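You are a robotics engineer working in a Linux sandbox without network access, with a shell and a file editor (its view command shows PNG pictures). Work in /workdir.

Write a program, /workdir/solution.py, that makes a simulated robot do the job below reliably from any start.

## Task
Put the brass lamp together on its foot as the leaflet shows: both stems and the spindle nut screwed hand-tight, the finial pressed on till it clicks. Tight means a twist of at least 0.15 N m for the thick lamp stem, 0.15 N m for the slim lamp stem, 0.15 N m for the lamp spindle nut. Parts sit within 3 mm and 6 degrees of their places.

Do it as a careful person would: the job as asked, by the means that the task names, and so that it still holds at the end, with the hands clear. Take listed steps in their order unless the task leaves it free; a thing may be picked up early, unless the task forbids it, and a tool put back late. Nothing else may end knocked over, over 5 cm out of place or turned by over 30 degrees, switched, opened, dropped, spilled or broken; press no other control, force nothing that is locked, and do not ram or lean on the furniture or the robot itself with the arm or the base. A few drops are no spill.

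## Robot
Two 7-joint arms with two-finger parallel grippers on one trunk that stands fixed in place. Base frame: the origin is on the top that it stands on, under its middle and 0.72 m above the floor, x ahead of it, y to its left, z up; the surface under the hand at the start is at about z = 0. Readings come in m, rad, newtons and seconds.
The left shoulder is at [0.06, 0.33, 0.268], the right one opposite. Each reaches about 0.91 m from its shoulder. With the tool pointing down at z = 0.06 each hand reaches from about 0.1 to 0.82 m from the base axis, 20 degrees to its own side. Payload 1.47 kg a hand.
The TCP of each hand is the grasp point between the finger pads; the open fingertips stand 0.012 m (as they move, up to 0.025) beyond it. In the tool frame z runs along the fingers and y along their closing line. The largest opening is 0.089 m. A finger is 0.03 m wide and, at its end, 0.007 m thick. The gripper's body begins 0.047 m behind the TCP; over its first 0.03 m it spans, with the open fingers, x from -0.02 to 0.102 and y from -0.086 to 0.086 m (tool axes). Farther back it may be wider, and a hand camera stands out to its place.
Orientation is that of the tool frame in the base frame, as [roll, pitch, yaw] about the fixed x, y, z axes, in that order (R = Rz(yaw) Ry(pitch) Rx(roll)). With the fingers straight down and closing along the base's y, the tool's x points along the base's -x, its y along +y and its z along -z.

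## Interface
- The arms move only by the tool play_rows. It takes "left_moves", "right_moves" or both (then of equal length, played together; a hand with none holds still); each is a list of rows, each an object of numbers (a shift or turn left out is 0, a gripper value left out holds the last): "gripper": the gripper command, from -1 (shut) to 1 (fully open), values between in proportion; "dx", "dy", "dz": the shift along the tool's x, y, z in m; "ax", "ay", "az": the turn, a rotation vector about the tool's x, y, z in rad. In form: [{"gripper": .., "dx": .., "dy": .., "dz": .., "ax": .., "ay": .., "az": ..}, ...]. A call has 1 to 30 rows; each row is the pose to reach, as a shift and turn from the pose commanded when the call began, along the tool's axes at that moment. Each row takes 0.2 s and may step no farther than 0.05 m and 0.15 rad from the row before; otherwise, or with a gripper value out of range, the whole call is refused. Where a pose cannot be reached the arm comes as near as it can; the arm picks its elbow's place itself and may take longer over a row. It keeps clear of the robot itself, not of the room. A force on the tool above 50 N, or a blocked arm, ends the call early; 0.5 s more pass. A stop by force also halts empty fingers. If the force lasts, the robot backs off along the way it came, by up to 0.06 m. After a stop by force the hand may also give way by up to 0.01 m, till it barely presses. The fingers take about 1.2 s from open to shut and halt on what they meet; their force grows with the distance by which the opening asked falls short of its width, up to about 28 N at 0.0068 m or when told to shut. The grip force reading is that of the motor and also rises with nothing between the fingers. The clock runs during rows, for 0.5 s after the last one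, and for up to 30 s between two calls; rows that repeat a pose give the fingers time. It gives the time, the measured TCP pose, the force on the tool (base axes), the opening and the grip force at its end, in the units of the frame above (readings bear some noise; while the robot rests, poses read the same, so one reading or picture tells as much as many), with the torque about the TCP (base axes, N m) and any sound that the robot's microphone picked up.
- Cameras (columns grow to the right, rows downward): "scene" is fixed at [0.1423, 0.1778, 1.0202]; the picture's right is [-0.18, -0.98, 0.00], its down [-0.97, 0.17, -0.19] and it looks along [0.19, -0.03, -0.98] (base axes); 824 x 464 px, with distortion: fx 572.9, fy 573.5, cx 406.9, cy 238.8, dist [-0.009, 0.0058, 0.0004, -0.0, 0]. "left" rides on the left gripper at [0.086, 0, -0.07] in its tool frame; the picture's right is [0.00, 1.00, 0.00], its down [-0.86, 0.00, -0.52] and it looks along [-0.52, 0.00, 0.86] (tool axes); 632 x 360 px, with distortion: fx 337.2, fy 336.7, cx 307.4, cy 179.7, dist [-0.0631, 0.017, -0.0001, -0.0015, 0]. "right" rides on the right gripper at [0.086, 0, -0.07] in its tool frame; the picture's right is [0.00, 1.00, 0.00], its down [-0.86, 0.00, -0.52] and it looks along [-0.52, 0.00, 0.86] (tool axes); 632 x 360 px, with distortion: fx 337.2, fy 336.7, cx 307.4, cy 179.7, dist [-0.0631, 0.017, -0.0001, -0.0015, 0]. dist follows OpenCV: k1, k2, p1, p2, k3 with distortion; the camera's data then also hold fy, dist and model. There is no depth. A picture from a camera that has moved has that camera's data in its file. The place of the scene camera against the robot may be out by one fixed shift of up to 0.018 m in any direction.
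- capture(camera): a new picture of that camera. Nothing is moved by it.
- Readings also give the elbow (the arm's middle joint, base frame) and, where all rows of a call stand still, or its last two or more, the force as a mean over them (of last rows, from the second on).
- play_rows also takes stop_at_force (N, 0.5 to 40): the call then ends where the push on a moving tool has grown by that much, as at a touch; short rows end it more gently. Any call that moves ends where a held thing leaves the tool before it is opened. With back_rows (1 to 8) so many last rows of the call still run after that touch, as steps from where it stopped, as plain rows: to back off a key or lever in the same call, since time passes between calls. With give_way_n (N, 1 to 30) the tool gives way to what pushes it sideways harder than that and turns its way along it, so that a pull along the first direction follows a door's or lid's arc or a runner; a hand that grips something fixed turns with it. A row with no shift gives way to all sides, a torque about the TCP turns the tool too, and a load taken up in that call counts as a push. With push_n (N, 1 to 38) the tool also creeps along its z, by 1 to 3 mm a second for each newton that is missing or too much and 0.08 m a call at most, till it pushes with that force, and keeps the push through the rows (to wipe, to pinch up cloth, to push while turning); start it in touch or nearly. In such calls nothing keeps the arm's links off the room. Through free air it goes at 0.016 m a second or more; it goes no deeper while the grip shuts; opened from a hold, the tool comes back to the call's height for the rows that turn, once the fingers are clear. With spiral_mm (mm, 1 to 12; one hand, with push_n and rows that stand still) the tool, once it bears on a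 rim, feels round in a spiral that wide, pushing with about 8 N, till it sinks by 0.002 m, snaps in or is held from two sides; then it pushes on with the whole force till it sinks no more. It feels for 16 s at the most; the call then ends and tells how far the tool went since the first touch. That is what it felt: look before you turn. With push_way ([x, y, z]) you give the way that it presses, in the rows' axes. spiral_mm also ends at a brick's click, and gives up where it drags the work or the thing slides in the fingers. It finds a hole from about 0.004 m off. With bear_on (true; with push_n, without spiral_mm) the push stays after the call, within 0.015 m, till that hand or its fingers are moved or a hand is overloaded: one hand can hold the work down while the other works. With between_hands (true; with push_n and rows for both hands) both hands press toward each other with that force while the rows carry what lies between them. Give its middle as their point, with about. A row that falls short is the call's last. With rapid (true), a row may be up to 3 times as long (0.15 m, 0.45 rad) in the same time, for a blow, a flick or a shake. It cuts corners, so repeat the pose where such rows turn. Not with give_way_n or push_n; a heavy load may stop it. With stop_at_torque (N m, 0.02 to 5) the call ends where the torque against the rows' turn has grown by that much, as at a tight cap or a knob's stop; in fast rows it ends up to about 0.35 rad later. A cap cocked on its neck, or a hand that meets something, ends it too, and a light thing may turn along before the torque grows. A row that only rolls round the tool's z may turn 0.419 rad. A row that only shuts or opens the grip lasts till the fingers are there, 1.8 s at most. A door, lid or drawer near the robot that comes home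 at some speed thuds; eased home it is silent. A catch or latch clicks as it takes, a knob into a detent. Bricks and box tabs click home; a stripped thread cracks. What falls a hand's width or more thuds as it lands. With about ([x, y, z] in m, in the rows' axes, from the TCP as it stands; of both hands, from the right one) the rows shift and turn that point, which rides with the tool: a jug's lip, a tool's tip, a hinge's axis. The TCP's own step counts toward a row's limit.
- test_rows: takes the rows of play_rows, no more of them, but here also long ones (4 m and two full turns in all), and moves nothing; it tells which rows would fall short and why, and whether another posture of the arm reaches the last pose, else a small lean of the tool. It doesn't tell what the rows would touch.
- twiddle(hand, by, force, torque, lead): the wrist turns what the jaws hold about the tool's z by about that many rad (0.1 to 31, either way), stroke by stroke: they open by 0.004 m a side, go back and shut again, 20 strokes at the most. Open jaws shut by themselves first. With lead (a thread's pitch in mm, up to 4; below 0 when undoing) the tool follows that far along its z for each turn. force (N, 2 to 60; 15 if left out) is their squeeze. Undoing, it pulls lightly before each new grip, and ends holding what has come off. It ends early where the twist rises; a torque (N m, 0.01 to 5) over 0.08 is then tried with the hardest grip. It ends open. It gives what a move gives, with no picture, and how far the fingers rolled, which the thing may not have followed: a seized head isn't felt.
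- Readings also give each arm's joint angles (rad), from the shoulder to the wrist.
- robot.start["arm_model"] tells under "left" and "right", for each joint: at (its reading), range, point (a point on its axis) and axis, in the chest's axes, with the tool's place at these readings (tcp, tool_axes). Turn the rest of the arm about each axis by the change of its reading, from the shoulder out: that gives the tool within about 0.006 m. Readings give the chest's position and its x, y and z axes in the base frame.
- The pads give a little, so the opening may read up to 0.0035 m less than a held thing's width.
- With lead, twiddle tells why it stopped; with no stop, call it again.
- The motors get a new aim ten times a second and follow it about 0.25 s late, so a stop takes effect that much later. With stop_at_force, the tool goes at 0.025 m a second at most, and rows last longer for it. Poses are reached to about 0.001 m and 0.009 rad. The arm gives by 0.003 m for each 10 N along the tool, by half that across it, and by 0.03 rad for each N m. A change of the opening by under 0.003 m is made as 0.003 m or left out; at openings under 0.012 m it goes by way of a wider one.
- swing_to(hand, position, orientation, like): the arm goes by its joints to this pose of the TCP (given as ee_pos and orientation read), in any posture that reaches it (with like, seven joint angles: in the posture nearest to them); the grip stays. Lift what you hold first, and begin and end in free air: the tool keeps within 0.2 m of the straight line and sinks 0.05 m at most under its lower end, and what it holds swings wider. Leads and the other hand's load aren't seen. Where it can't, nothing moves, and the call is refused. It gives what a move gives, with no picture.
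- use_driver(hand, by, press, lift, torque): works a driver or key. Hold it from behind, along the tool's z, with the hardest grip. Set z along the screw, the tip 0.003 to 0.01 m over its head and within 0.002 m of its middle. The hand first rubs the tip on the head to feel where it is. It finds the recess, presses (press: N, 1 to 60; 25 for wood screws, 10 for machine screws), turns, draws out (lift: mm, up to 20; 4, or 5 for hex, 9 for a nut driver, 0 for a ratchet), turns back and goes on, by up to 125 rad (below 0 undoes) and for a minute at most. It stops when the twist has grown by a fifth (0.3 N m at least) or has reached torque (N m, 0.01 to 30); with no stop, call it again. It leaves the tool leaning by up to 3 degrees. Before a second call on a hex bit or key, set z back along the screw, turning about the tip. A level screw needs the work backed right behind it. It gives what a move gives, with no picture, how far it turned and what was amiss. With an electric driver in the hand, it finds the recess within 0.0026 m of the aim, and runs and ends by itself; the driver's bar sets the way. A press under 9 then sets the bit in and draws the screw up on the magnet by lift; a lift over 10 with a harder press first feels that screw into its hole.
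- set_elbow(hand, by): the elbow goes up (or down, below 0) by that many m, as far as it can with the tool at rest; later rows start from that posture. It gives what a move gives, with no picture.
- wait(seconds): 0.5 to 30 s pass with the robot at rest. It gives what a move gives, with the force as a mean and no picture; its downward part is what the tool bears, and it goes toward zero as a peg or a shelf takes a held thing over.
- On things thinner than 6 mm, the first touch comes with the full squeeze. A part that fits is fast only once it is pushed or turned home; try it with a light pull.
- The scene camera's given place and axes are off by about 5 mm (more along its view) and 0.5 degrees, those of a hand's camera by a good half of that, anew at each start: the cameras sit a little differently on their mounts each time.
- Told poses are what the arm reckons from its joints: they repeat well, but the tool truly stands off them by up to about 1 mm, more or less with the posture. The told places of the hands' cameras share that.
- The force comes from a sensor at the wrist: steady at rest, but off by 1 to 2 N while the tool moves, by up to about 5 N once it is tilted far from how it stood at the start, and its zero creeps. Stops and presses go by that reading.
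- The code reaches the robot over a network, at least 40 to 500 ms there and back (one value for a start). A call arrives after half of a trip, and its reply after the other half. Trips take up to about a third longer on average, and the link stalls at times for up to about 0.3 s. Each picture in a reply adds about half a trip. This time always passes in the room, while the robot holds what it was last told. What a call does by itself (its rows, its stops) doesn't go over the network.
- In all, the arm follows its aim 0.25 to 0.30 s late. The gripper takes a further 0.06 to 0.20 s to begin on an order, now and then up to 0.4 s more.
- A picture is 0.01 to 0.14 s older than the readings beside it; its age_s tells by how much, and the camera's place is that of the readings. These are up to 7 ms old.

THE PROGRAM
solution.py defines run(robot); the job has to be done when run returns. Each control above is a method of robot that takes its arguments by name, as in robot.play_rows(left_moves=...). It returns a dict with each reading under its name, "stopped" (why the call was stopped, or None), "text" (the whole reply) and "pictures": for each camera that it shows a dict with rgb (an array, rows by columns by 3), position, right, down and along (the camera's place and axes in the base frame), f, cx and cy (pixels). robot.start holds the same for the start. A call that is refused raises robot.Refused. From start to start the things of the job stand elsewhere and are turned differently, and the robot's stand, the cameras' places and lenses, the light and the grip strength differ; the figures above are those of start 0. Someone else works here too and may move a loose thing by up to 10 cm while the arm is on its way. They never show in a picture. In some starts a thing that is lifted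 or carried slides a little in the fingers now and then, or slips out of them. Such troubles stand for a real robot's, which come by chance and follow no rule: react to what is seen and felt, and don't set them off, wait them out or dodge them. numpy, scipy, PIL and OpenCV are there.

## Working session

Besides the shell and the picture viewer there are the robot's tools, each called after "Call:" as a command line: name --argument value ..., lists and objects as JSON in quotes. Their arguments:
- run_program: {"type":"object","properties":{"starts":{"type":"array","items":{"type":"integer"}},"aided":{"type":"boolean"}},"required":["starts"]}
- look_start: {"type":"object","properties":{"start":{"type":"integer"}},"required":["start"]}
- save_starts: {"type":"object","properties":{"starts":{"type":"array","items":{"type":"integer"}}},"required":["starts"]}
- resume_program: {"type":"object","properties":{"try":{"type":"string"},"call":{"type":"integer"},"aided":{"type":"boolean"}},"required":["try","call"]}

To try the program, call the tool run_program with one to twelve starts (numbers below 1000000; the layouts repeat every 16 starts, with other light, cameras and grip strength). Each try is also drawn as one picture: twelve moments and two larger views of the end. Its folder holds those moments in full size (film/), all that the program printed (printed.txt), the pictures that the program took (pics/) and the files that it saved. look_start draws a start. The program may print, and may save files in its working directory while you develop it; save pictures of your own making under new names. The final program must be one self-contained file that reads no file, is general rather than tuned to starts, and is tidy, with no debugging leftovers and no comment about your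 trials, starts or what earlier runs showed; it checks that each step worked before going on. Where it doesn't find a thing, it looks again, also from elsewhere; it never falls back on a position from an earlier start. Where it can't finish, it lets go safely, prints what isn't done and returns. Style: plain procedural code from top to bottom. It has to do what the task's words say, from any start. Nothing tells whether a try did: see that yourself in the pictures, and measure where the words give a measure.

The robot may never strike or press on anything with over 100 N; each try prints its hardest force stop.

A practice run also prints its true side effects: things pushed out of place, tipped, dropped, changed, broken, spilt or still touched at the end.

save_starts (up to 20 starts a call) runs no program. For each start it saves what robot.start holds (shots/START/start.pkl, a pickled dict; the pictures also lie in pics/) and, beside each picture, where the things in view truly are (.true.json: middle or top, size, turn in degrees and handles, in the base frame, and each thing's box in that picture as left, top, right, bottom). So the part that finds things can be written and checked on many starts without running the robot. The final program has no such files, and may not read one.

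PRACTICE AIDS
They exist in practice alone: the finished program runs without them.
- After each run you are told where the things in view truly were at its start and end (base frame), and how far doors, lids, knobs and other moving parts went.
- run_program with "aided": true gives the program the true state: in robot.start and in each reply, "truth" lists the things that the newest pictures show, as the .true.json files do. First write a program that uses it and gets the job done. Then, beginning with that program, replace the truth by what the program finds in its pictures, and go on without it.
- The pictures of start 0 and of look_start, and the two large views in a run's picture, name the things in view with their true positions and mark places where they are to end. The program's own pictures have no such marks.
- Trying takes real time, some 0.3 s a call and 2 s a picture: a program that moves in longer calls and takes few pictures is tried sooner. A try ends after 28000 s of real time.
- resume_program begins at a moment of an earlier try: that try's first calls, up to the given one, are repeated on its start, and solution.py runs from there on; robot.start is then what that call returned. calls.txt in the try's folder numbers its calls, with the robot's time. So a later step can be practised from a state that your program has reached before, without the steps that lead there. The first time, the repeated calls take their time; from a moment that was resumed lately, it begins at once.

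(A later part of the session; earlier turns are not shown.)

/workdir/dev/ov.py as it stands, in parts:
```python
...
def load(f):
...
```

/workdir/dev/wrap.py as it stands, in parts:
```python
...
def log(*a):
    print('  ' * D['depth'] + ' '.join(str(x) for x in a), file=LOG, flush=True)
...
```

```bash
cd /workdir; cat dev/lg.sh dev/sm.sh dev/build.sh dev/wrap.py; cat dev/whole.py dev/map.py
```

```text
#!/bin/bash
# lg.sh RUN [from-regex] [to-regex] : compact log
sed -n "/${2:-.}/,/${3:-NEVERMATCH}/p" /workdir/runs/$1/log.txt | grep -v -E "capture [0-9]+$|swing_to.*\]$" | sed -E 's/stop_at_force=/sf/; s/^ +//; s/ Tz -?0\.0[0-9]?//' | cut -c1-${W:-190}
#!/bin/bash
# sm.sh RUN [from] [to] : outline of a run
sed -n "/${2:-.}/,/${3:-NEVERMATCH}/p" /workdir/runs/$1/log.txt | grep -E "> put_on|< plan_grip|< take None|like (take|sight|survey|check|<gen)|< seat|< screw|< press|> survey|FAILED|REFUSED|leav|slip|thud|heard|blocked|limit|out of reach|Error" | sed -E 's/^ +//; s/< plan_grip/plan/; s/ lean.*pitch/ p/; s/ of .* mid/ /; s/ stem//; s/like //' | cut -c1-${W:-130}
#!/bin/bash
# build.sh [final | SNAPSHOT.pkl "python statements"]
cd /workdir
cat src/*.py > solution.py
[ "$1" = final ] && exit
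cat dev/wrap.py >> solution.py
if [ -n "$1" ]; then
python3 - "$1" "$2" >> solution.py <<'X'
import sys,textwrap
print('RESUME =',repr(open(sys.argv[1],'rb').read()))
import os; print('FIRST =',int(os.environ.get('FIRST') or sys.argv[1].split('/')[-1][1:].split('_')[0]))
print('def resumed():'); print(textwrap.indent(sys.argv[2] or "for name in list(S['loose']): put_on(name)",'    '))
X
fi
python3 -c "import ast;ast.parse(open('solution.py').read())"


# ======== dev wrapper
import pickle, time, traceback, sys
LOG = open('log.txt', 'w')
STD=('ee_pos','orientation','contact_force','wrist_torque','gripper_width','grasp_force','joint angles','elbow','time_s','chest','joints allow','mean force','truth')
KEY={'thick stem':'thick','slim stem':'slim','nut':'nut','finial':'finial','dish':'dish','bowl':'oil bowl','bead':'bead','collar':'collar','lamp':'lamp foot'}
D = {'calls': 0, 'depth': 0, 'pics': 0, 'truth': {}}
def log(*a):
    print('  ' * D['depth'] + ' '.join(str(x) for x in a), file=LOG, flush=True)
def mm(v): return '[' + ' '.join(f'{x*1000:.1f}' for x in v) + ']'
def desc(p):
    if not p: return 'None'
    a=p['R'][:,2]; return f"{p['name']} mid {mm(middle(p))} az {np.degrees(np.arctan2(a[1],a[0])):.0f} tilt {np.degrees(np.arccos(np.clip(a[2],-1,1))):.1f}"
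def tru(name):
    t=[v for k,v in D['truth'].items() if KEY[name] in k]
    return f"truth {mm(t[0]['centre'])} tilt {t[0].get('tilt')}" if t else ''
def snap(tag):
    pickle.dump(({k:v for k,v in S.items() if k not in ('robot','reply')}, {k:v for k,v in S['reply'].items() if k!='pictures'}), open(f"S{D['calls']:03d}_{tag}.pkl",'wb'))
class Spy:
    def __init__(s, robot): s.r = robot; s.start = robot.start; s.Refused = robot.Refused
    def __getattr__(s, name):
        def call(**kw):
            D['calls'] += 1
            try: r = getattr(s.r, name)(**kw)
            except s.r.Refused as e:
                log(D['calls'], name, 'REFUSED', e); raise
            for t in r.get('truth') or []: D['truth'][t['name']] = t
            h = S.get('hand', 'left')
            if name == 'capture':
                D['pics'] += 1
                pickle.dump((r['pictures'][kw['camera']], {k:v for k,v in S['reply'].items() if k!='pictures'}, r.get('truth')), open(f"P{D['calls']:03d}.pkl",'wb'))
                log(D['calls'], 'capture', D['pics']); return r
            if name == 'test_rows': log(D['calls'], name, r['text']); return r
            extra=[l for l in r['text'].split('\n') if not any(k in l.split(':')[0] for k in STD)]
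            opt={k:v for k,v in kw.items() if k not in ('left_moves','right_moves','position','orientation','like','hand','seconds')}
            rows=kw.get(h+'_moves')
            what=f"{len(rows)}x" + ','.join(f"{k}{v*(1000 if k[0]=='d' else 1):.2g}" for k,v in rows[-1].items() if abs(v)>(3e-4 if k[0]=='d' else 0.01)) if rows else name
            if name != 'wait' or extra:
                extra=[e.replace('stopped in row ','STOP ').replace(' (left hand)','').replace('the force on the tool changed by as much as was asked','force').split('; the commanded')[0] for e in extra]
                log(D['calls'], f"t{r['time_s']:.0f}", what, *[f'{k}={v}' for k,v in opt.items()], mm(r[h+'_ee_pos']), 'F', *r[h+'_contact_force'], 'Tz', r[h+'_wrist_torque'][2], f"w{r[h+'_gripper_width']*1000:.1f}/{r[h+'_grasp_force']}", *(['q', np.round(r[h+'_joint angles'],1).tolist()] if name=='swing_to' else []), *([f'h{(in_room(S["held"], r[h+"_ee_pos"], Rotation.from_euler("xyz", r[h+"_orientation"]).as_matrix())["p"][2] - 0.009 - SHAPE["lamp"]["shoulder"])*1e3:.1f}'] if S['held'] and D['depth'] and D.get('on') else []), *extra)
            return r
        return call
def traced(name, show=lambda r, *a: r, keep=False):
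    inner = globals()[name]
    def outer(*a, **k):
        if keep: snap(name)
        if name in ('seat','take','set_down'): D['on'] = name == 'seat'
        if keep is not None: log('>', name, *[x for x in a if isinstance(x, str)])
        D['depth'] += keep is not None
        try: r = inner(*a, **k)
        finally: D['depth'] -= keep is not None
        log('<', name, show(r, *a))
        return r
    globals()[name] = outer
def gdesc(g, part=None, *a):
    if not g: return None
    p,R=g['pose']
    return f"{g['aim']} merit {g['merit']:.1f} w {g['width']*1e3:.0f} lean {np.degrees(np.arccos(min(1,-R[2,2]))):.0f} roll {np.degrees(np.arcsin(R[2,1])):.0f}" + (f" pitch {np.degrees(np.arccos(np.clip(-R[:,2]@part['R'][:,2],-1,1))):.0f} of {desc(part)}" if isinstance(part, dict) else '')
def hdesc(h): return f"base {mm(h['p'])} axis {np.round(h['R'][:,2],3)}"
traced('put_on', keep=True); traced('take', gdesc, True); traced('set_down', keep=True); traced('seat', lambda r: f'{r} gap {height_over_seat()*1e3:.1f} ' + tru(S['held']['name']), True); traced('screw_on', keep=True); traced('press_on', keep=True)
traced('plan_grip', gdesc, None); traced('push_into_open', keep=True); traced('plan_push', lambda r, *a: r and mm(r['stroke']), None); traced('secure_parts', keep=True); traced('tighten'); traced('withdraw'); traced('sight_lamp', keep=True)
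traced('measure_camera', lambda r: f"mount {mm(S['mount'])} board {mm(S['board']['p'])} {mm(S['board']['half'])}")
traced('survey', lambda r, *a: ''.join(f"\n      {desc(p)} {tru(n)}" for n, p in S['parts'].items()), True)
traced('held_as_seen', lambda r, *a: hdesc(S['held']) + ' -> ' + hdesc(r), None)
_like = likeness
def likeness(part, views):
    r = _like(part, views)
    who = sys._getframe(1).f_code.co_name
    if who in ('take', 'sight_lamp', 'held_as_seen', 'survey', 'check_lamp', 'measure_camera', '<genexpr>') and (who!='<genexpr>' or sys._getframe(2).f_code.co_name=='measure_camera'): log('  like', who, f'{r:.2f}', desc(part), tru(part['name']))
    if who in ('take', 'sight_lamp', 'held_as_seen', 'check_lamp'): pickle.dump((part, [{k: x for k, x in v.items() if k not in ('rays', 'blue')} for v in views], S['mount'], S['loose']), open(f"L{D['calls']:03d}_{who}.pkl", 'wb'))
    return r
_go = go
def go(*a):
    r = _go(*a)
    if not r: log('go FAILED'); snap('gofail'); pickle.dump(a, open(f"G{D['calls']:03d}.pkl", 'wb'))
    return r
_run = run
def run(robot):
    t = time.process_time()
    try:
        if RESUME:
            D['calls'] = FIRST; S.update(pickle.loads(RESUME)[0]); S.update(robot=Spy(robot), reply=robot.start)
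            SHAPE['lamp'] = make_shape(['foot'] + [n for n in ORDER if n not in S['loose']])
            ask('wait', seconds=0.5)
            resumed()
        else:
            _run(Spy(robot))
    except Exception:
        print(traceback.format_exc()[-1200:]); log(traceback.format_exc())
    print(f"loose {S['loose']} calls {D['calls']} pics {D['pics']} t {S['reply']['time_s']:.0f} cpu {time.process_time()-t:.0f} rss {__import__('resource').getrusage(0).ru_maxrss//1024}")
RESUME = None
# whole.py RUN... : the pick sequence of a whole try, offline, from its first survey
import sys; RUNS=sys.argv[1:]; sys.argv=sys.argv[:1]+['1']
exec(open('dev/map.py').read().split("if __name__")[0])
def one(n):
    g=S['grip']=plan_grip(S['parts'][n],[]); S['reply']['left_gripper_width']=g['opening']; N[0]=0
    if not go(g['posture']): return ' GOFAIL'
    p,R=g['pose']; o=f" [{n[:4]} {g['aim']}{'L' if g['width']!=grip_measures(n)[0] else ''}{g['merit']:.1f}"
    S['held']=in_tool(S['parts'].pop(n),p,R); at(p+0.04*UP,R,g['posture']); S['reply']['left_gripper_width']=g['width']
    aim='lay' if g['aim']=='lay' else 'stand'
    spots=free_spots(S['held'],aim,g['opening'],reading('joint angles'))
    if aim=='lay' and n not in FLAT_PARTS: spots.sort(key=lambda s:-min(prospect(S['held'],s),4.5))
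    S['laid']+=[n]*(aim=='lay')
    for sp in spots+[g]:
        if go(sp['posture']): break
        o+=' spotfail'
    new=in_room(S['held'],*sp['pose']); S['held']=None
    S['parts'][n]=stood(new,BOARD_TOP) if new['R'][2,2]>0.9 or n in FLAT_PARTS else new
    at(sp['pose'][0]-0.05*sp['pose'][1][:,2],sp['pose'][1],sp['posture']); return o+f" ->{np.int32(middle(new)[:2]*1e3)}]"
for run in RUNS:
    f=glob.glob(f'runs/{run}/S*_clear_lamps_reach.pkl')+glob.glob(f'runs/{run}/S*_secure_parts.pkl')
    restore(f[0]); S['laid']=[]; o=''; t=time.process_time()
    if len(S['parts'])<9: print(run,'incomplete'); continue
    for n in sorted(ORDER,key=lambda n:robot_gaps(S['parts'][n]['p'])):
        for _ in range(3):
            if not at_risk(S['parts'][n]): break
            o+=one(n)
    for i,n in enumerate(ORDER):
        SHAPE['lamp']=make_shape(['foot']+ORDER[:i]); r=sequence(n); S['parts'].pop(n,None)
        if not re.fullmatch(r'( stand[45]\.\d/\d)? lamp5\.\d/\d OK',r): o+=f' |{n[:4]}{r}'
        R=about('z',170)@DOWN; swing('left',solve_arm('left',(S['parts']['lamp']['p']+UP*(0.12+SHAPE['lamp']['height']))[None],R[None])[0][0])
    print(run[-3:],f'L{int(run[-3:])%16}',f'{time.process_time()-t:.0f}s',re.sub(r' lamp5\.\d/\d OK','',o),flush=True)
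# map.py seed n : random placements, whole pick sequence simulated offline
exec(open('dev/vb.py').read())
rng=np.random.default_rng(int(sys.argv[1])); N=[0]
def swing(hand,q):
    N[0]+=1; _,_,p,R=arm_frames(hand,q[None]); S['reply']=dict(S['reply'],**{'left_joint angles':q,'left_ee_pos':p[0],'left_orientation':Rotation.from_matrix(R[0]).as_euler('xyz')}); return 'there'
def at(p,R,q): swing('left',solve_arm('left',p[None],R[None],q[None])[0][0])
def lying(n,x,y,az):
    tilt={'finial':rng.choice([90,114]),'slim stem':90,'thick stem':rng.choice([90,96])}.get(n,90) if n not in ('dish','bowl','collar','bead') else (rng.choice([0,180]) if n in FLAT_PARTS else 0)
    part={'name':n,'p':np.zeros(3),'R':about('z',az)@about('y',tilt)}
    part['p']=part['p']+np.array([x,y,0])-middle(part)*(1,1,0)
    pts=held_balls(part)[:,:3]; on=over_board(pts)>0
    if on.any() and not on.all(): 
        if over_board(middle(part))<0.005: return None
    part['p'][2]+=BOARD_TOP*on.any()-pts[:,2].min(); pts=held_balls(part)[:,:3]
    if np.linalg.norm(pts[:,:2]-[0.06,0.33],axis=1).min()<0.062 or np.linalg.norm(pts[:,:2],axis=1).min()<0.06: return None
    if distance(S['parts']['lamp'],pts[None]).min()<0: return None
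    if room_gaps(pts[None],[]).min()<-0.005: return None
    return part
def sequence(n):
    o=''; shunned=[]
    for k in range(8):
        part=S['parts'][n]; g=S['grip']=plan_grip(part,shunned)
        if not g or g['merit']<0:
            u=plan_push(part); S['reply']['left_gripper_width']=0.0
            if u and go(u['posture']):
                w=u['stroke']/np.linalg.norm(u['stroke']); o+=f" push{np.degrees(np.arctan2(w[1],w[0])):.0f}"; part['p']=part['p']+0.06*w; S['reply']['left_gripper_width']=0.089; del S['parts'][n]
                o+='' if go(solve_arm('left',np.array([[0.44,0.32,0.33]]),(about('z',160)@DOWN)[None])[0][0]) else ' STUCK'; S['parts'][n]=part; continue
            if u: o+=' pushGOFAIL'
        if not g: return o+' NOPLAN'
        S['reply']['left_gripper_width']=g['opening']; N[0]=0
        if not go(g['posture']): o+=' GOFAIL'; shunned.append(g['pose'][1]); continue
        p,R=g['pose']; o+=f" {g['aim']}{'L' if g['width']!=grip_measures(n)[0] else ''}{g['merit']:.1f}/{N[0]}"
        S['held']=in_tool(S['parts'].pop(n),p,R); at(p+0.04*UP,R,g['posture']); S['reply']['left_gripper_width']=g['width']; N[0]=0
        if g['aim']=='lamp': r=come_beside_lamp(); S['held']=None; return o+(' OK' if r else ' BESIDEFAIL')
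        spots=free_spots(S['held'],g['aim'],g['opening'],reading('joint angles'))
        if g['aim']=='lay' and n not in FLAT_PARTS: spots.sort(key=lambda s:-min(prospect(S['held'],s),4.5))
        S['laid']+=[n]*(g['aim']=='lay')
        for sp in spots+[g]:
            if go(sp['posture']): break
            o+=' spotfail'
        new=in_room(S['held'],*sp['pose']); S['held']=None
        S['parts'][n]=stood(new,BOARD_TOP) if new['R'][2,2]>0.9 or n in FLAT_PARTS else new
        at(sp['pose'][0]-0.05*sp['pose'][1][:,2],sp['pose'][1],sp['posture'])
    return o+' LOOP'
def setup(n,fy):
    restore('runs/021_start137/S339_set_down.pkl'); S.update(held=None,laid=[],board={'p':np.array([0.342,fy,0]),'R':np.eye(3),'half':np.array([0.17,0.215])},parts={'lamp':{'name':'lamp','p':np.array([0.302,fy,0.009]),'R':np.eye(3)}})
    SHAPE['lamp']=make_shape(['foot']+ORDER[:ORDER.index(n)]); swing('left',solve_arm('left',np.array([[0.40,fy,0.33]]),(about('z',160)@DOWN)[None])[0][0])
if __name__=='__main__':
  k=0
  while k<int(sys.argv[2]):
    n=rng.choice(['thick stem','slim stem','nut','finial','slim stem','nut','finial','bead','collar','bowl']); fy=rng.choice([0.175,0.225,0.225,0.325]); setup(n,fy)
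    x,y,az=rng.uniform(0.0,0.6),fy+rng.uniform(-0.27,0.27),rng.uniform(-180,180)
    part=lying(n,x,y,az)
    if not part: continue
    if len(sys.argv)>3 and (crowding(middle(part)[None],other_parts())[0]<0.04 or x<0.07): continue
    k+=1; S['parts'][n]=part; t=time.process_time(); o=sequence(n)
    print(f"{n[:5]:5s} fy {fy} {x*1e3:4.0f} {y*1e3:4.0f} dy {(y-fy)*1e3:4.0f} az {az:4.0f} col {np.hypot(x-.06,y-.33)*1e3:3.0f} lamp {np.hypot(x-.302,y-fy)*1e3:3.0f} {time.process_time()-t:.0f}s{o}",flush=True)
```

```bash
cd /workdir; dev/sm.sh 022_start149 | head -60; cat runs/022_start149/printed.txt; ls runs/022_start149 | grep -v pkl
```

```text
> survey
plan stand merit 5.0 w 25 p 64  [136.0 236.4 12.5] az -46 tilt 90.3
plan stand merit 4.8 w 38 p 32  [189.1 405.3 19.0] az 0 tilt 0.0
plan lay merit 4.0 w 24 p 100  [172.5 178.1 20.8] az 140 tilt 91.2
plan lamp merit 5.8 w 51 p 0  [327.4 356.4 14.0] az 0 tilt 0.0
plan stand merit 4.6 w 26 p 72  [415.3 256.2 21.2] az 127 tilt 90.2
plan lamp merit 5.8 w 27 p 0  [448.8 360.7 16.0] az 0 tilt 0.0
plan lamp merit 5.8 w 80 p 0  [501.3 132.0 18.0] az 0 tilt 0.0
> put_on dish
plan lamp merit 5.8 w 27 p 0  [448.8 360.7 16.0] az 0 tilt 0.0
take 0.97 dish mid [448.9 360.5 16.0] az 0 tilt 0.0 truth [450.0 362.0 16.0] tilt 0
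sight_lamp 0.96 lamp mid [300.8 223.9 33.5] az 0 tilt 0.0 truth [302.0 225.0 34.0] tilt 0
< seat True gap 0.5 truth [301.0 226.0 50.0] tilt 0
> put_on thick
plan stand merit -2.2 w 32 p 72  [444.3 5.6 19.6] az 113 tilt 80.5
< take None
> survey
survey 0.93 collar mid [327.4 356.4 14.0] az 0 tilt 0.0 truth [328.0 357.0 14.0] tilt 0
survey 0.91 finial mid [415.3 256.2 21.2] az 127 tilt 90.2 truth [416.0 257.0 22.0] tilt 90
survey 0.84 slim mid [136.0 236.4 12.5] az -46 tilt 90.3 truth [137.0 237.0 13.0] tilt 90
survey 0.85 nut mid [172.5 178.1 20.8] az 140 tilt 91.2 truth [173.0 180.0 21.0] tilt 93
survey 0.74 bowl mid [501.3 132.0 18.0] az 0 tilt 0.0 truth [501.0 128.0 18.0] tilt 0
survey 0.89 bead mid [189.1 405.3 19.0] az 0 tilt 0.0 truth [190.0 406.0 19.0] tilt 0
plan stand merit -2.6 w 32 p 72  [387.0 -13.6 14.5] az 126 tilt 93.3
take 0.84 thick mid [385.9 -13.6 14.5] az 126 tilt 93.3 truth [386.0 -12.0 15.0] tilt 93
plan lamp merit 5.8 w 32 p 0  [391.7 148.9 57.0] az 0 tilt 0.0
take 0.70 thick mid [391.0 148.0 57.0] az 0 tilt 0.0 truth [392.0 148.0 57.0] tilt 0
sight_lamp 0.93 lamp mid [300.8 224.1 33.5] az 0 tilt 0.0 truth [302.0 225.0 34.0] tilt 0
142 t262 6xaz0.9 push_n=6 [304.8 227.3 117.8] F 2.5 0.2 -7.3 Tz 0.02 w26.8/16.7 h17.0 left hand out of reach, approached as far as
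143 t263 1xdz1.8 [306.3 228.7 118.0] F 0.9 -3.5 -5.8 Tz 0.0 w26.8/16.6 h17.2 the left forearm leant on something, up to 51 N harde
144 t264 1xdx-0.52,dz1.1 [308.2 231.0 118.4] F 1.3 -2.6 -6.4 Tz 0.01 w26.8/16.1 h17.7 the left forearm leant on something, up to 5
145 t265 1xdx-0.44,dz1.4 [309.9 233.2 118.5] F 1.6 -2.7 -7.4 Tz 0.01 w26.8/16.9 h17.8 the left forearm leant on something, up to 5
146 t266 1xdx-0.48,dz1.8 [311.1 235.1 118.5] F -0.3 -3.7 -6.7 Tz 0.0 w26.8/16.3 h17.8 the left forearm leant on something, up to 5
< seat True gap 17.8 truth [312.0 235.0 101.0] tilt 0
< screw_on True
> put_on bead
plan stand merit 4.9 w 38 p 32  [189.1 405.3 19.0] az 0 tilt 0.0
take 0.50 bead mid [189.3 404.7 19.0] az 0 tilt 0.0 truth [190.0 406.0 19.0] tilt 0
plan lamp merit 5.8 w 38 p 0  [242.5 73.8 19.0] az 0 tilt 0.0
take 0.83 bead mid [242.7 72.1 19.0] az 0 tilt 0.0 truth [242.0 73.0 19.0] tilt 0
sight_lamp 0.92 lamp mid [311.0 234.8 77.0] az 0 tilt 0.0 truth [312.0 235.0 34.0] tilt 0
< seat True gap 0.1 truth [312.0 235.0 117.0] tilt 0
> put_on collar
plan lamp merit 5.8 w 51 p 0  [327.4 356.4 14.0] az 0 tilt 0.0
take 0.80 collar mid [327.5 355.9 14.0] az 0 tilt 0.0 truth [328.0 357.0 14.0] tilt 0
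sight_lamp 0.79 lamp mid [311.2 234.2 77.0] az 0 tilt 0.0 truth [312.0 235.0 34.0] tilt 0
< seat True gap -0.9 truth [312.0 236.0 131.0] tilt 0
> put_on slim
plan stand merit 5.1 w 25 p 64  [136.0 236.4 12.5] az -46 tilt 90.3
take 0.85 slim mid [136.5 236.2 12.5] az -47 tilt 90.3 truth [137.0 237.0 13.0] tilt 90
plan lamp merit 5.8 w 25 p 0  [416.7 374.9 37.5] az 0 tilt 0.0
take 0.87 slim mid [415.1 373.3 37.5] az 0 tilt 0.0 truth [416.0 374.0 38.0] tilt 0
sight_lamp 0.82 lamp mid [311.4 235.2 77.0] az 0 tilt 0.0 truth [312.0 236.0 34.0] tilt 0
< seat True gap 4.5 truth [312.0 236.0 169.0] tilt 0
< screw_on True
> put_on bowl
plan lamp merit 5.7 w 80 p 0  [501.3 132.0 18.0] az 0 tilt 0.0
take 0.94 bowl mid [501.7 131.3 18.0] az 0 tilt 0.0 truth [502.0 129.0 18.0] tilt 0
sight_lamp 0.84 lamp mid [312.0 235.0 101.2] az 0 tilt 0.0 truth [312.0 236.0 34.0] tilt 0
< seat True gap -0.0 truth [315.0 234.0 187.0] tilt 0
The lamp is together.
loose [] calls 456 pics 53 t 1202 cpu 61 rss 217
calls.txt
film
film.png
log.txt
pics
printed.txt
solution.py
```

```bash
cd /workdir; dev/lg.sh 022_start149 "> put_on thick" "> put_on bead" | head -130
```

```text
> put_on thick stem
> take thick stem
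< plan_grip stand merit -2.2 w 32 lean 9 roll 1 pitch 72 of thick stem mid [444.3 5.6 19.6] az 113 tilt 80.5
> push_into_open
< plan_push [-77.0 0.0 0.0]
71 t138 1xgripper-1 [300.8 224.1 105.8] F 0.3 0.2 -0.4 w0.0/23.0
73 t143 10xdx14,dy-15,dz45 sf4 [497.8 3.7 32.5] F 0.1 0.2 0.0 w0.0/22.3
74 t147 20xdx-62,dy-45,dz5.6 sf6 [420.6 4.0 31.8] F 0.6 1.3 -0.1 w0.0/23.0
75 t151 10xdx63,dy45,dz-5.8 sf10 [498.5 4.3 32.2] F -0.3 0.1 -0.3 w0.0/22.6
76 t154 7xdx-15,dy16,dz-45 sf10 [499.1 3.7 82.2] F 0.1 0.3 -0.1 w0.0/22.6
< push_into_open True
< take None
> take thick stem
78 t158 1xgripper1 [440.7 341.8 313.1] F 0.1 0.2 0.0 w88.9/0.0
> survey
like survey 0.93 collar mid [327.4 356.4 14.0] az 0 tilt 0.0 truth [328.0 357.0 14.0] tilt 0
like survey 0.91 finial mid [415.3 256.2 21.2] az 127 tilt 90.2 truth [416.0 257.0 22.0] tilt 90
like survey 0.84 slim stem mid [136.0 236.4 12.5] az -46 tilt 90.3 truth [137.0 237.0 13.0] tilt 90
like survey 0.85 nut mid [172.5 178.1 20.8] az 140 tilt 91.2 truth [173.0 180.0 21.0] tilt 93
like survey 0.74 bowl mid [501.3 132.0 18.0] az 0 tilt 0.0 truth [501.0 128.0 18.0] tilt 0
like survey 0.89 bead mid [189.1 405.3 19.0] az 0 tilt 0.0 truth [190.0 406.0 19.0] tilt 0
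< survey 
lamp mid [301.2 223.9 33.5] az 0 tilt 0.0 truth [302.0 225.0 34.0] tilt 0
collar mid [327.4 356.4 14.0] az 0 tilt 0.0 truth [328.0 357.0 14.0] tilt 0
finial mid [415.3 256.2 21.2] az 127 tilt 90.2 truth [416.0 257.0 22.0] tilt 90
slim stem mid [136.0 236.4 12.5] az -46 tilt 90.3 truth [137.0 237.0 13.0] tilt 90
nut mid [172.5 178.1 20.8] az 140 tilt 91.2 truth [173.0 180.0 21.0] tilt 93
bowl mid [501.3 132.0 18.0] az 0 tilt 0.0 truth [501.0 128.0 18.0] tilt 0
bead mid [189.1 405.3 19.0] az 0 tilt 0.0 truth [190.0 406.0 19.0] tilt 0
thick stem mid [387.0 -13.6 14.5] az 126 tilt 93.3 truth [386.0 -12.0 15.0] tilt 93
< plan_grip stand merit -2.6 w 32 lean 26 roll -16 pitch 72 of thick stem mid [387.0 -13.6 14.5] az 126 tilt 93.3
> push_into_open
< plan_push None
< push_into_open False
97 t187 1xgripper0.034 [381.3 -3.1 106.6] F 0.5 0.2 0.0 w45.5/0.1
like take 0.84 thick stem mid [385.9 -13.6 14.5] az 126 tilt 93.3 truth [386.0 -12.0 15.0] tilt 93
102 t192 1xdx0.51,dy-0.89,dz15 sf8 [400.2 -3.6 75.6] F 0.1 0.0 0.2 w45.5/0.0
103 t194 8xdz39 sf5 [400.6 -21.2 40.2] F 0.3 0.1 0.0 w45.5/0.0
104 t196 6xdx0.52,dy-0.34,dz5.6 sf3 [399.3 -23.5 34.9] F 0.0 0.3 -0.1 w45.5/0.0
105 t198 1xgripper-0.38 [399.5 -23.2 34.8] F 0.3 0.0 0.0 w32.8/16.8
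106 t199 1xgripper-0.47 [399.5 -23.2 34.8] F 0.2 0.1 0.0 w32.8/28.1
107 t202 7xdx-14,dy-11,dz-36 sf15 [399.5 -23.0 74.8] F 0.3 -0.1 -3.3 w32.8/27.9
< take stand merit -2.6 w 32 lean 26 roll -16
> set_down
like held_as_seen 0.46 thick stem mid [385.6 -13.5 54.7] az 126 tilt 93.5 truth [386.0 -13.0 55.0] tilt 93
< held_as_seen base [-23.2 0.0 28.8] axis [ 0.95  -0.002 -0.312] -> base [-23.2 0.0 28.8] axis [ 0.95  -0.002 -0.312]
112 t210 7xdx-30,dz9.6 sf4 [382.3 132.0 48.7] F -0.1 0.3 -2.5 w32.8/27.5
113 t213 21xdx-20,dz6.4 sf3 [381.7 131.5 39.4] F -0.3 0.0 -3.1 w32.8/27.0 STOP 12: force
114 t214 1xgripper0.034 [381.7 131.5 39.5] F -0.1 -0.2 0.2 w46.3/0.0
115 t216 4xdz-50 [358.2 89.9 54.7] F -0.3 -0.2 -0.1 w46.3/0.0
< set_down None
> take thick stem
< plan_grip lamp merit 5.8 w 32 lean 0 roll 0 pitch 0 of thick stem mid [391.7 148.9 57.0] az 0 tilt 0.0
116 t216 1xgripper0.034 [358.4 90.2 54.9] F -0.3 -0.2 -0.3 w46.3/0.0
like take 0.70 thick stem mid [391.0 148.0 57.0] az 0 tilt 0.0 truth [392.0 148.0 57.0] tilt 0
121 t224 4xdx-0.89,dy-1.1,dz50 sf8 [391.1 148.0 105.4] F 0.2 0.2 0.4 w46.3/0.0
122 t226 8xdz39 sf5 [390.5 147.5 65.2] F 0.3 0.5 0.2 w46.3/0.0
123 t228 6xdx0.44,dy0.55,dz5.2 sf3 [391.6 148.5 60.8] F -0.1 0.1 0.0 w46.3/0.0
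124 t229 1xgripper-0.38 [391.6 148.4 60.8] F 0.2 0.1 0.0 w32.0/16.5
125 t231 1xgripper-0.47 [391.6 148.4 60.8] F 0.0 0.0 0.4 w32.0/27.6
126 t233 7xdz-40 sf15 [390.9 148.2 100.5] F 0.0 0.0 -2.6 w26.8/16.7
< take lamp merit 5.8 w 32 lean 0 roll 0
> sight_lamp
like held_as_seen 0.23 thick stem mid [335.2 129.5 130.2] az -158 tilt 1.0 truth [329.0 127.0 117.0] tilt 1
< held_as_seen base [-0.4 0.0 51.8] axis [ 0.002 -0.007 -1.   ] -> base [-0.4 0.0 51.8] axis [ 0.002 -0.007 -1.   ]
like sight_lamp 0.93 lamp mid [300.8 224.1 33.5] az 0 tilt 0.0 truth [302.0 225.0 34.0] tilt 0
< sight_lamp True
> seat
130 t241 7xdx-0.58,dy-1e+02 sf15 [301.4 223.7 134.7] F 0.3 0.3 -2.9 w26.8/15.8 h33.9
131 t243 4xdz20 sf4 [300.9 224.5 121.0] F -0.4 1.6 -2.8 w26.8/17.0 h20.2 STOP 4: force
132 t245 6xaz0.9 push_n=6 [301.6 225.0 117.8] F 0.3 6.6 2.9 w26.8/16.8 h17.0
133 t246 16xdx0.48,dy1.2,dz3,az-0.9 sf4 [301.6 224.9 117.9] F 1.0 0.0 -2.8 w26.8/16.2 h17.1 STOP 6: force
134 t248 6xaz0.9 push_n=6 [301.8 225.0 117.7] F -1.2 1.6 2.4 w26.8/16.1 h16.9
135 t250 27xdx1.7,dy-1.6,dz2.9,az-1.6 sf4 [301.7 225.0 117.7] F 1.2 0.5 -2.7 w26.8/16.5 h16.9 STOP 6: force
136 t252 6xaz0.9 push_n=6 [302.0 225.0 117.5] F -2.1 1.1 2.8 w26.8/16.5 h16.7
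137 t254 30xdx2.3,dy2.5,dz2.7,az-2.2 sf4 [301.9 225.0 117.6] F 1.5 -0.2 -2.5 w26.8/16.2 h16.8 STOP 5: force
138 t256 6xaz0.9 push_n=6 [302.0 224.9 117.4] F 0.1 -0.1 0.2 w26.8/16.2 h16.6
139 t257 30xdy1.6,dz2.6,ay-0.01,az-2.9 sf4 [302.0 224.9 117.4] F 1.0 0.1 -2.4 w26.8/16.7 h16.6 STOP 2: force
140 t258 6xaz0.9 push_n=6 [302.2 224.8 117.3] F -2.1 1.0 3.2 w26.8/16.8 h16.5
141 t261 30xdx-0.35,dy-3.6,dz2.5,az2.5 sf4 [302.3 225.2 117.3] F -0.7 3.5 -1.0 w26.8/16.2 h16.5 STOP 10: force
142 t262 6xaz0.9 push_n=6 [304.8 227.3 117.8] F 2.5 0.2 -7.3 w26.8/16.7 h17.0 left hand out of reach, approached as far as the arm can: row 3 (row 3: joint 2, 7 at its end (1 is at the shoul
143 t263 1xdz1.8 [306.3 228.7 118.0] F 0.9 -3.5 -5.8 w26.8/16.6 h17.2 the left forearm leant on something, up to 51 N hardest press of base, trunk or arm so far: 52 N stops so far: 2 STOP 1:
144 t264 1xdx-0.52,dz1.1 [308.2 231.0 118.4] F 1.3 -2.6 -6.4 w26.8/16.1 h17.7 the left forearm leant on something, up to 54 N hardest press of base, trunk or arm so far: 52 N stops so far: 3
145 t265 1xdx-0.44,dz1.4 [309.9 233.2 118.5] F 1.6 -2.7 -7.4 w26.8/16.9 h17.8 the left forearm leant on something, up to 53 N hardest press of base, trunk or arm so far: 52 N stops so far: 4
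146 t266 1xdx-0.48,dz1.8 [311.1 235.1 118.5] F -0.3 -3.7 -6.7 w26.8/16.3 h17.8 the left forearm leant on something, up to 54 N hardest press of base, trunk or arm so far: 52 N stops so far: 
< seat True gap 17.8 truth [312.0 235.0 101.0] tilt 0
> screw_on
147 t330 twiddle by=31 force=15 torque=0.05 lead=1.25 [311.0 235.8 116.6] F 0.1 0.4 -0.1 w41.1/0.0 h15.9 the left forearm leant on something, up to 46 N hardest press of base, trunk or arm s
148 t399 twiddle by=31 force=15 torque=0.05 lead=1.25 [311.3 235.0 115.2] F -0.4 0.4 -0.2 w41.1/0.0 h14.5 hardest press of base, trunk or arm so far: 52 N stops so far: 5 fingers rolled: 9.0
149 t430 twiddle by=31 force=15 torque=0.05 lead=1.25 [311.3 234.9 113.9] F -0.3 0.6 0.2 w41.1/0.0 h13.3 hardest press of base, trunk or arm so far: 52 N stops so far: 5 fingers rolled: 3.24
> tighten
150 t431 1xgripper-1 [311.3 234.9 113.9] F -0.1 0.6 0.3 w26.8/28.2 h13.3 hardest press of base, trunk or arm so far: 52 N stops so far: 5
151 t432 1xaz0.025 [311.3 234.9 113.9] F -0.5 0.1 0.5 w26.8/27.9 h13.3 hardest press of base, trunk or arm so far: 52 N stops so far: 5
152 t433 1xaz0.025 [311.3 234.9 113.9] F 0.3 -0.2 0.0 w26.8/27.5 h13.3 hardest press of base, trunk or arm so far: 52 N stops so far: 5
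153 t434 1xaz0.025 [311.3 234.9 113.9] F -0.9 0.9 0.3 Tz 0.19 w26.8/27.9 h13.3 hardest press of base, trunk or arm so far: 52 N stops so far: 5
154 t435 1xaz0.025 [311.3 234.9 113.9] F -1.4 1.5 1.5 Tz 0.27 w26.8/28.1 h13.3 hardest press of base, trunk or arm so far: 52 N stops so far: 5
< tighten True
< screw_on True
155 t436 1xgripper0.034 [311.2 234.9 113.8] F -0.1 0.6 0.1 w46.3/0.1 h-44.1 hardest press of base, trunk or arm so far: 52 N stops so far: 5
156 t438 8xdz-1.2e+02 [304.4 229.1 230.3] F -0.1 0.5 -0.2 w46.3/0.0 hardest press of base, trunk or arm so far: 52 N stops so far: 5
< put_on None
> put_on bead
```

```bash
cd /workdir; grep -l "leant" runs/0{1[5-9],2}*/log.txt; echo; grep -h "out of reach" runs/02[012]*/log.txt | cut -c1-220 | head -20; echo; grep -c "" runs/022_start149/log.txt; grep -h "leant" runs/022_start149/log.txt | head -2; grep -h "^ *142 " runs/022_start149/log.txt
echo ---; python3 - <<'E'
import pickle,glob,re
for f in sorted(glob.glob('/workdir/runs/022_start149/P*.pkl'))[:26]:
    pic,rep,tr=pickle.load(open(f,'rb'))
    for t in tr or []:
        if 'spoon' in t['name']: print(f[-8:],t['name'],t['centre'],t.get('turn'),t.get('size'))
E
```

```text
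runs/022_start149/log.txt

    142 t262 6xaz0.9 push_n=6 [304.8 227.3 117.8] F 2.5 0.2 -7.3 Tz 0.02 w26.8/16.7 h17.0 left hand out of reach, approached as far as the arm can: row 3 (row 3: joint 2, 7 at its end (1 is at the shoulder); short by 0.0

653
    142 t262 6xaz0.9 push_n=6 [304.8 227.3 117.8] F 2.5 0.2 -7.3 Tz 0.02 w26.8/16.7 h17.0 left hand out of reach, approached as far as the arm can: row 3 (row 3: joint 2, 7 at its end (1 is at the shoulder); short by 0.0 m and 0.052 rad) the left forearm leant on something, up to 54 N hardest press of base, trunk or arm so far: 52 N stops so far: 1 STOP 4: the arm was blocked (forearm on something outside)
    143 t263 1xdz1.8 [306.3 228.7 118.0] F 0.9 -3.5 -5.8 Tz 0.0 w26.8/16.6 h17.2 the left forearm leant on something, up to 51 N hardest press of base, trunk or arm so far: 52 N stops so far: 2 STOP 1: the arm was blocked (forearm on something outside)
    142 t262 6xaz0.9 push_n=6 [304.8 227.3 117.8] F 2.5 0.2 -7.3 Tz 0.02 w26.8/16.7 h17.0 left hand out of reach, approached as far as the arm can: row 3 (row 3: joint 2, 7 at its end (1 is at the shoulder); short by 0.0 m and 0.052 rad) the left forearm leant on something, up to 54 N hardest press of base, trunk or arm so far: 52 N stops so far: 1 STOP 4: the arm was blocked (forearm on something outside)
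---
P016.pkl teaspoon [0.38, -0.11, 0.007] None [0.14, 0.029, 0.014]
P016.pkl teaspoon [0.42, -0.11, 0.007] None [0.14, 0.029, 0.014]
P022.pkl teaspoon [0.38, -0.11, 0.007] None [0.14, 0.029, 0.014]
P034.pkl teaspoon [0.42, -0.11, 0.007] None [0.14, 0.029, 0.014]
P034.pkl teaspoon [0.38, -0.11, 0.007] None [0.14, 0.029, 0.014]
P038.pkl teaspoon [0.42, -0.11, 0.007] None [0.14, 0.029, 0.014]
P038.pkl teaspoon [0.38, -0.11, 0.007] None [0.14, 0.029, 0.014]
P048.pkl teaspoon [0.38, -0.11, 0.007] None [0.14, 0.029, 0.014]
P051.pkl teaspoon [0.38, -0.11, 0.007] None [0.14, 0.029, 0.014]
P086.pkl teaspoon [0.378, -0.11, 0.007] None [0.14, 0.029, 0.014]
P092.pkl teaspoon [0.378, -0.11, 0.007] None [0.14, 0.029, 0.014]
P092.pkl teaspoon [0.417, -0.12, 0.007] None [0.14, 0.029, 0.014]
P096.pkl teaspoon [0.378, -0.11, 0.007] None [0.14, 0.029, 0.014]
P096.pkl teaspoon [0.417, -0.12, 0.007] None [0.14, 0.029, 0.014]
P101.pkl teaspoon [0.378, -0.11, 0.007] None [0.14, 0.029, 0.014]
P101.pkl teaspoon [0.417, -0.12, 0.007] None [0.14, 0.029, 0.014]
P109.pkl teaspoon [0.378, -0.11, 0.007] None [0.14, 0.029, 0.014]
P109.pkl teaspoon [0.418, -0.121, 0.007] None [0.14, 0.029, 0.014]
```

```bash
cd /workdir; python3 - <<'E'
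import glob,re,collections,numpy as np
d=collections.defaultdict(list)
for f in sorted(glob.glob('runs/02[012]*/log.txt')):
    L=open(f).read().split('\n')
    for i,l in enumerate(L):
        if '> sight_lamp' in l:
            for m in L[i:i+5]:
                g=re.search(r'like held_as_seen ([-\d.]+) (.*?) mid \[(.*?)\].*truth \[(.*?)\]',m)
                if g:
                    e=np.array(g[3].split(),float)-np.array(g[4].split(),float)
                    d[g[2]].append((float(g[1]),round(e[2],1),f[5:17]))
for k,v in d.items():
    v.sort(); print(k,len(v),'median',np.median([x[0] for x in v]),v[:7])
    print('    big dz',[x for x in v if abs(x[1])>2.5])
E
echo; python3 - <<'E'
import glob,re
# first descent of seat stopped by force
for f in sorted(glob.glob('/workdir/runs/02[012]*/log.txt')):
    L=open(f).read().split('\n'); on=None
    for i,l in enumerate(L):
        if '> put_on' in l: name=l.strip()[9:]
        if '> seat' in l: on=1
        if '< seat' in l: on=None
        if on and 'stop_at_force=4' in l and 'STOP' in l: print(f[14:26],name,l.strip()[:150])
E
```

```text
dish 34 median 0.8 [(0.55, np.float64(0.3), '022_start150'), (0.55, np.float64(0.4), '020_start120'), (0.56, np.float64(0.1), '020_start115'), (0.59, np.float64(0.2), '021_start139'), (0.6, np.float64(0.2), '021_start140'), (0.64, np.float64(0.0), '022_start144'), (0.65, np.float64(0.9), '021_start132')]
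    big dz []
thick stem 33 median 0.59 [(0.23, np.float64(13.2), '022_start149'), (0.34, np.float64(0.3), '021_start140'), (0.36, np.float64(0.1), '022_start150'), (0.36, np.float64(2.3), '021_start132'), (0.37, np.float64(0.8), '022_start146'), (0.4, np.float64(0.2), '020_start120'), (0.42, np.float64(-0.8), '020_start115')]
    big dz [(0.23, np.float64(13.2), '022_start149')]
bead 32 median 0.725 [(0.45, np.float64(-0.1), '021_start141'), (0.52, np.float64(-0.6), '022_start159'), (0.54, np.float64(-1.1), '020_start115'), (0.54, np.float64(-0.9), '020_start118'), (0.56, np.float64(-0.7), '020_start116'), (0.57, np.float64(-1.6), '020_start120'), (0.58, np.float64(-0.2), '022_start153')]
    big dz []
collar 32 median 0.77 [(0.55, np.float64(-0.5), '020_start120'), (0.61, np.float64(-0.2), '022_start144'), (0.63, np.float64(-0.7), '020_start115'), (0.66, np.float64(-0.2), '022_start147'), (0.66, np.float64(0.3), '022_start149'), (0.69, np.float64(-0.6), '021_start133'), (0.69, np.float64(-0.1), '021_start135')]
    big dz []
slim stem 29 median 0.44 [(0.26, np.float64(0.3), '022_start150'), (0.27, np.float64(-0.3), '020_start120'), (0.29, np.float64(0.5), '021_start140'), (0.32, np.float64(0.5), '022_start144'), (0.35, np.float64(1.2), '022_start159'), (0.36, np.float64(-0.4), '020_start118'), (0.38, np.float64(-0.4), '021_start137')]
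    big dz [(0.44, np.float64(3.2), '021_start136')]
bowl 29 median 0.61 [(0.41, np.float64(-0.1), '021_start129'), (0.43, np.float64(-1.0), '020_start120'), (0.47, np.float64(-0.4), '021_start142'), (0.48, np.float64(0.3), '021_start140'), (0.5, np.float64(0.0), '020_start127'), (0.5, np.float64(0.6), '021_start137'), (0.51, np.float64(-0.4), '021_start135')]
    big dz []
nut 26 median 0.675 [(0.39, np.float64(-0.6), '022_start150'), (0.42, np.float64(-0.1), '021_start135'), (0.44, np.float64(-0.2), '022_start153'), (0.44, np.float64(0.8), '021_start136'), (0.47, np.float64(-0.5), '021_start133'), (0.48, np.float64(-0.5), '021_start141'), (0.52, np.float64(-0.3), '020_start119')]
    big dz []
finial 23 median 0.52 [(0.3, np.float64(-0.4), '021_start135'), (0.33, np.float64(0.0), '020_start114'), (0.36, np.float64(-0.3), '022_start150'), (0.39, np.float64(-0.6), '022_start144'), (0.42, np.float64(-0.3), '022_start154'), (0.42, np.float64(-0.1), '021_start131'), (0.43, np.float64(-0.7), '022_start153')]
    big dz []

020_start119 nut 408 t911 2xdx-3.7,dy2.4,dz-4.7 stop_at_force=4 [300.7 326.6 228.8] F 3.8 0.9 -4.9 Tz -0.01 w23.9/25.7 h9.4 STOP 2: force
020_start119 nut 411 t931 2xdx-3.5,dy-1.2,dz-4.7 stop_at_force=4 [300.5 327.7 228.9] F 4.1 -3.0 -4.7 Tz -0.02 w23.9/26.3 h9.5 STOP 2: force
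020_start119 nut 414 t950 2xdx-0.67,dy2.6,dz-4.9,az0.014 stop_at_force=4 [300.3 326.3 228.9] F 4.7 -0.8 -2.5 Tz -0.01 w23.9/26.0 h9.5 STOP 2: force
022_start149 thick stem 131 t243 4xdz20 stop_at_force=4 [300.9 224.5 121.0] F -0.4 1.6 -2.8 Tz 0.0 w26.8/17.0 h20.2 STOP 4: force
022_start149 thick stem 133 t246 16xdx0.48,dy1.2,dz3,az-0.9 stop_at_force=4 [301.6 224.9 117.9] F 1.0 0.0 -2.8 Tz -0.02 w26.8/16.2 h17.1 STOP 6: force
022_start149 thick stem 135 t250 27xdx1.7,dy-1.6,dz2.9,az-1.6 stop_at_force=4 [301.7 225.0 117.7] F 1.2 0.5 -2.7 Tz -0.01 w26.8/16.5 h16.9 STOP 6: force
022_start149 thick stem 137 t254 30xdx2.3,dy2.5,dz2.7,az-2.2 stop_at_force=4 [301.9 225.0 117.6] F 1.5 -0.2 -2.5 Tz -0.02 w26.8/16.2 h16.8 STOP 5: force
022_start149 thick stem 139 t257 30xdy1.6,dz2.6,ay-0.01,az-2.9 stop_at_force=4 [302.0 224.9 117.4] F 1.0 0.1 -2.4 Tz -0.01 w26.8/16.7 h16.6 STOP 2: force
022_start149 thick stem 141 t261 30xdx-0.35,dy-3.6,dz2.5,az2.5 stop_at_force=4 [302.3 225.2 117.3] F -0.7 3.5 -1.0 Tz -0.02 w26.8/16.2 h16.5 STOP 10: force
```

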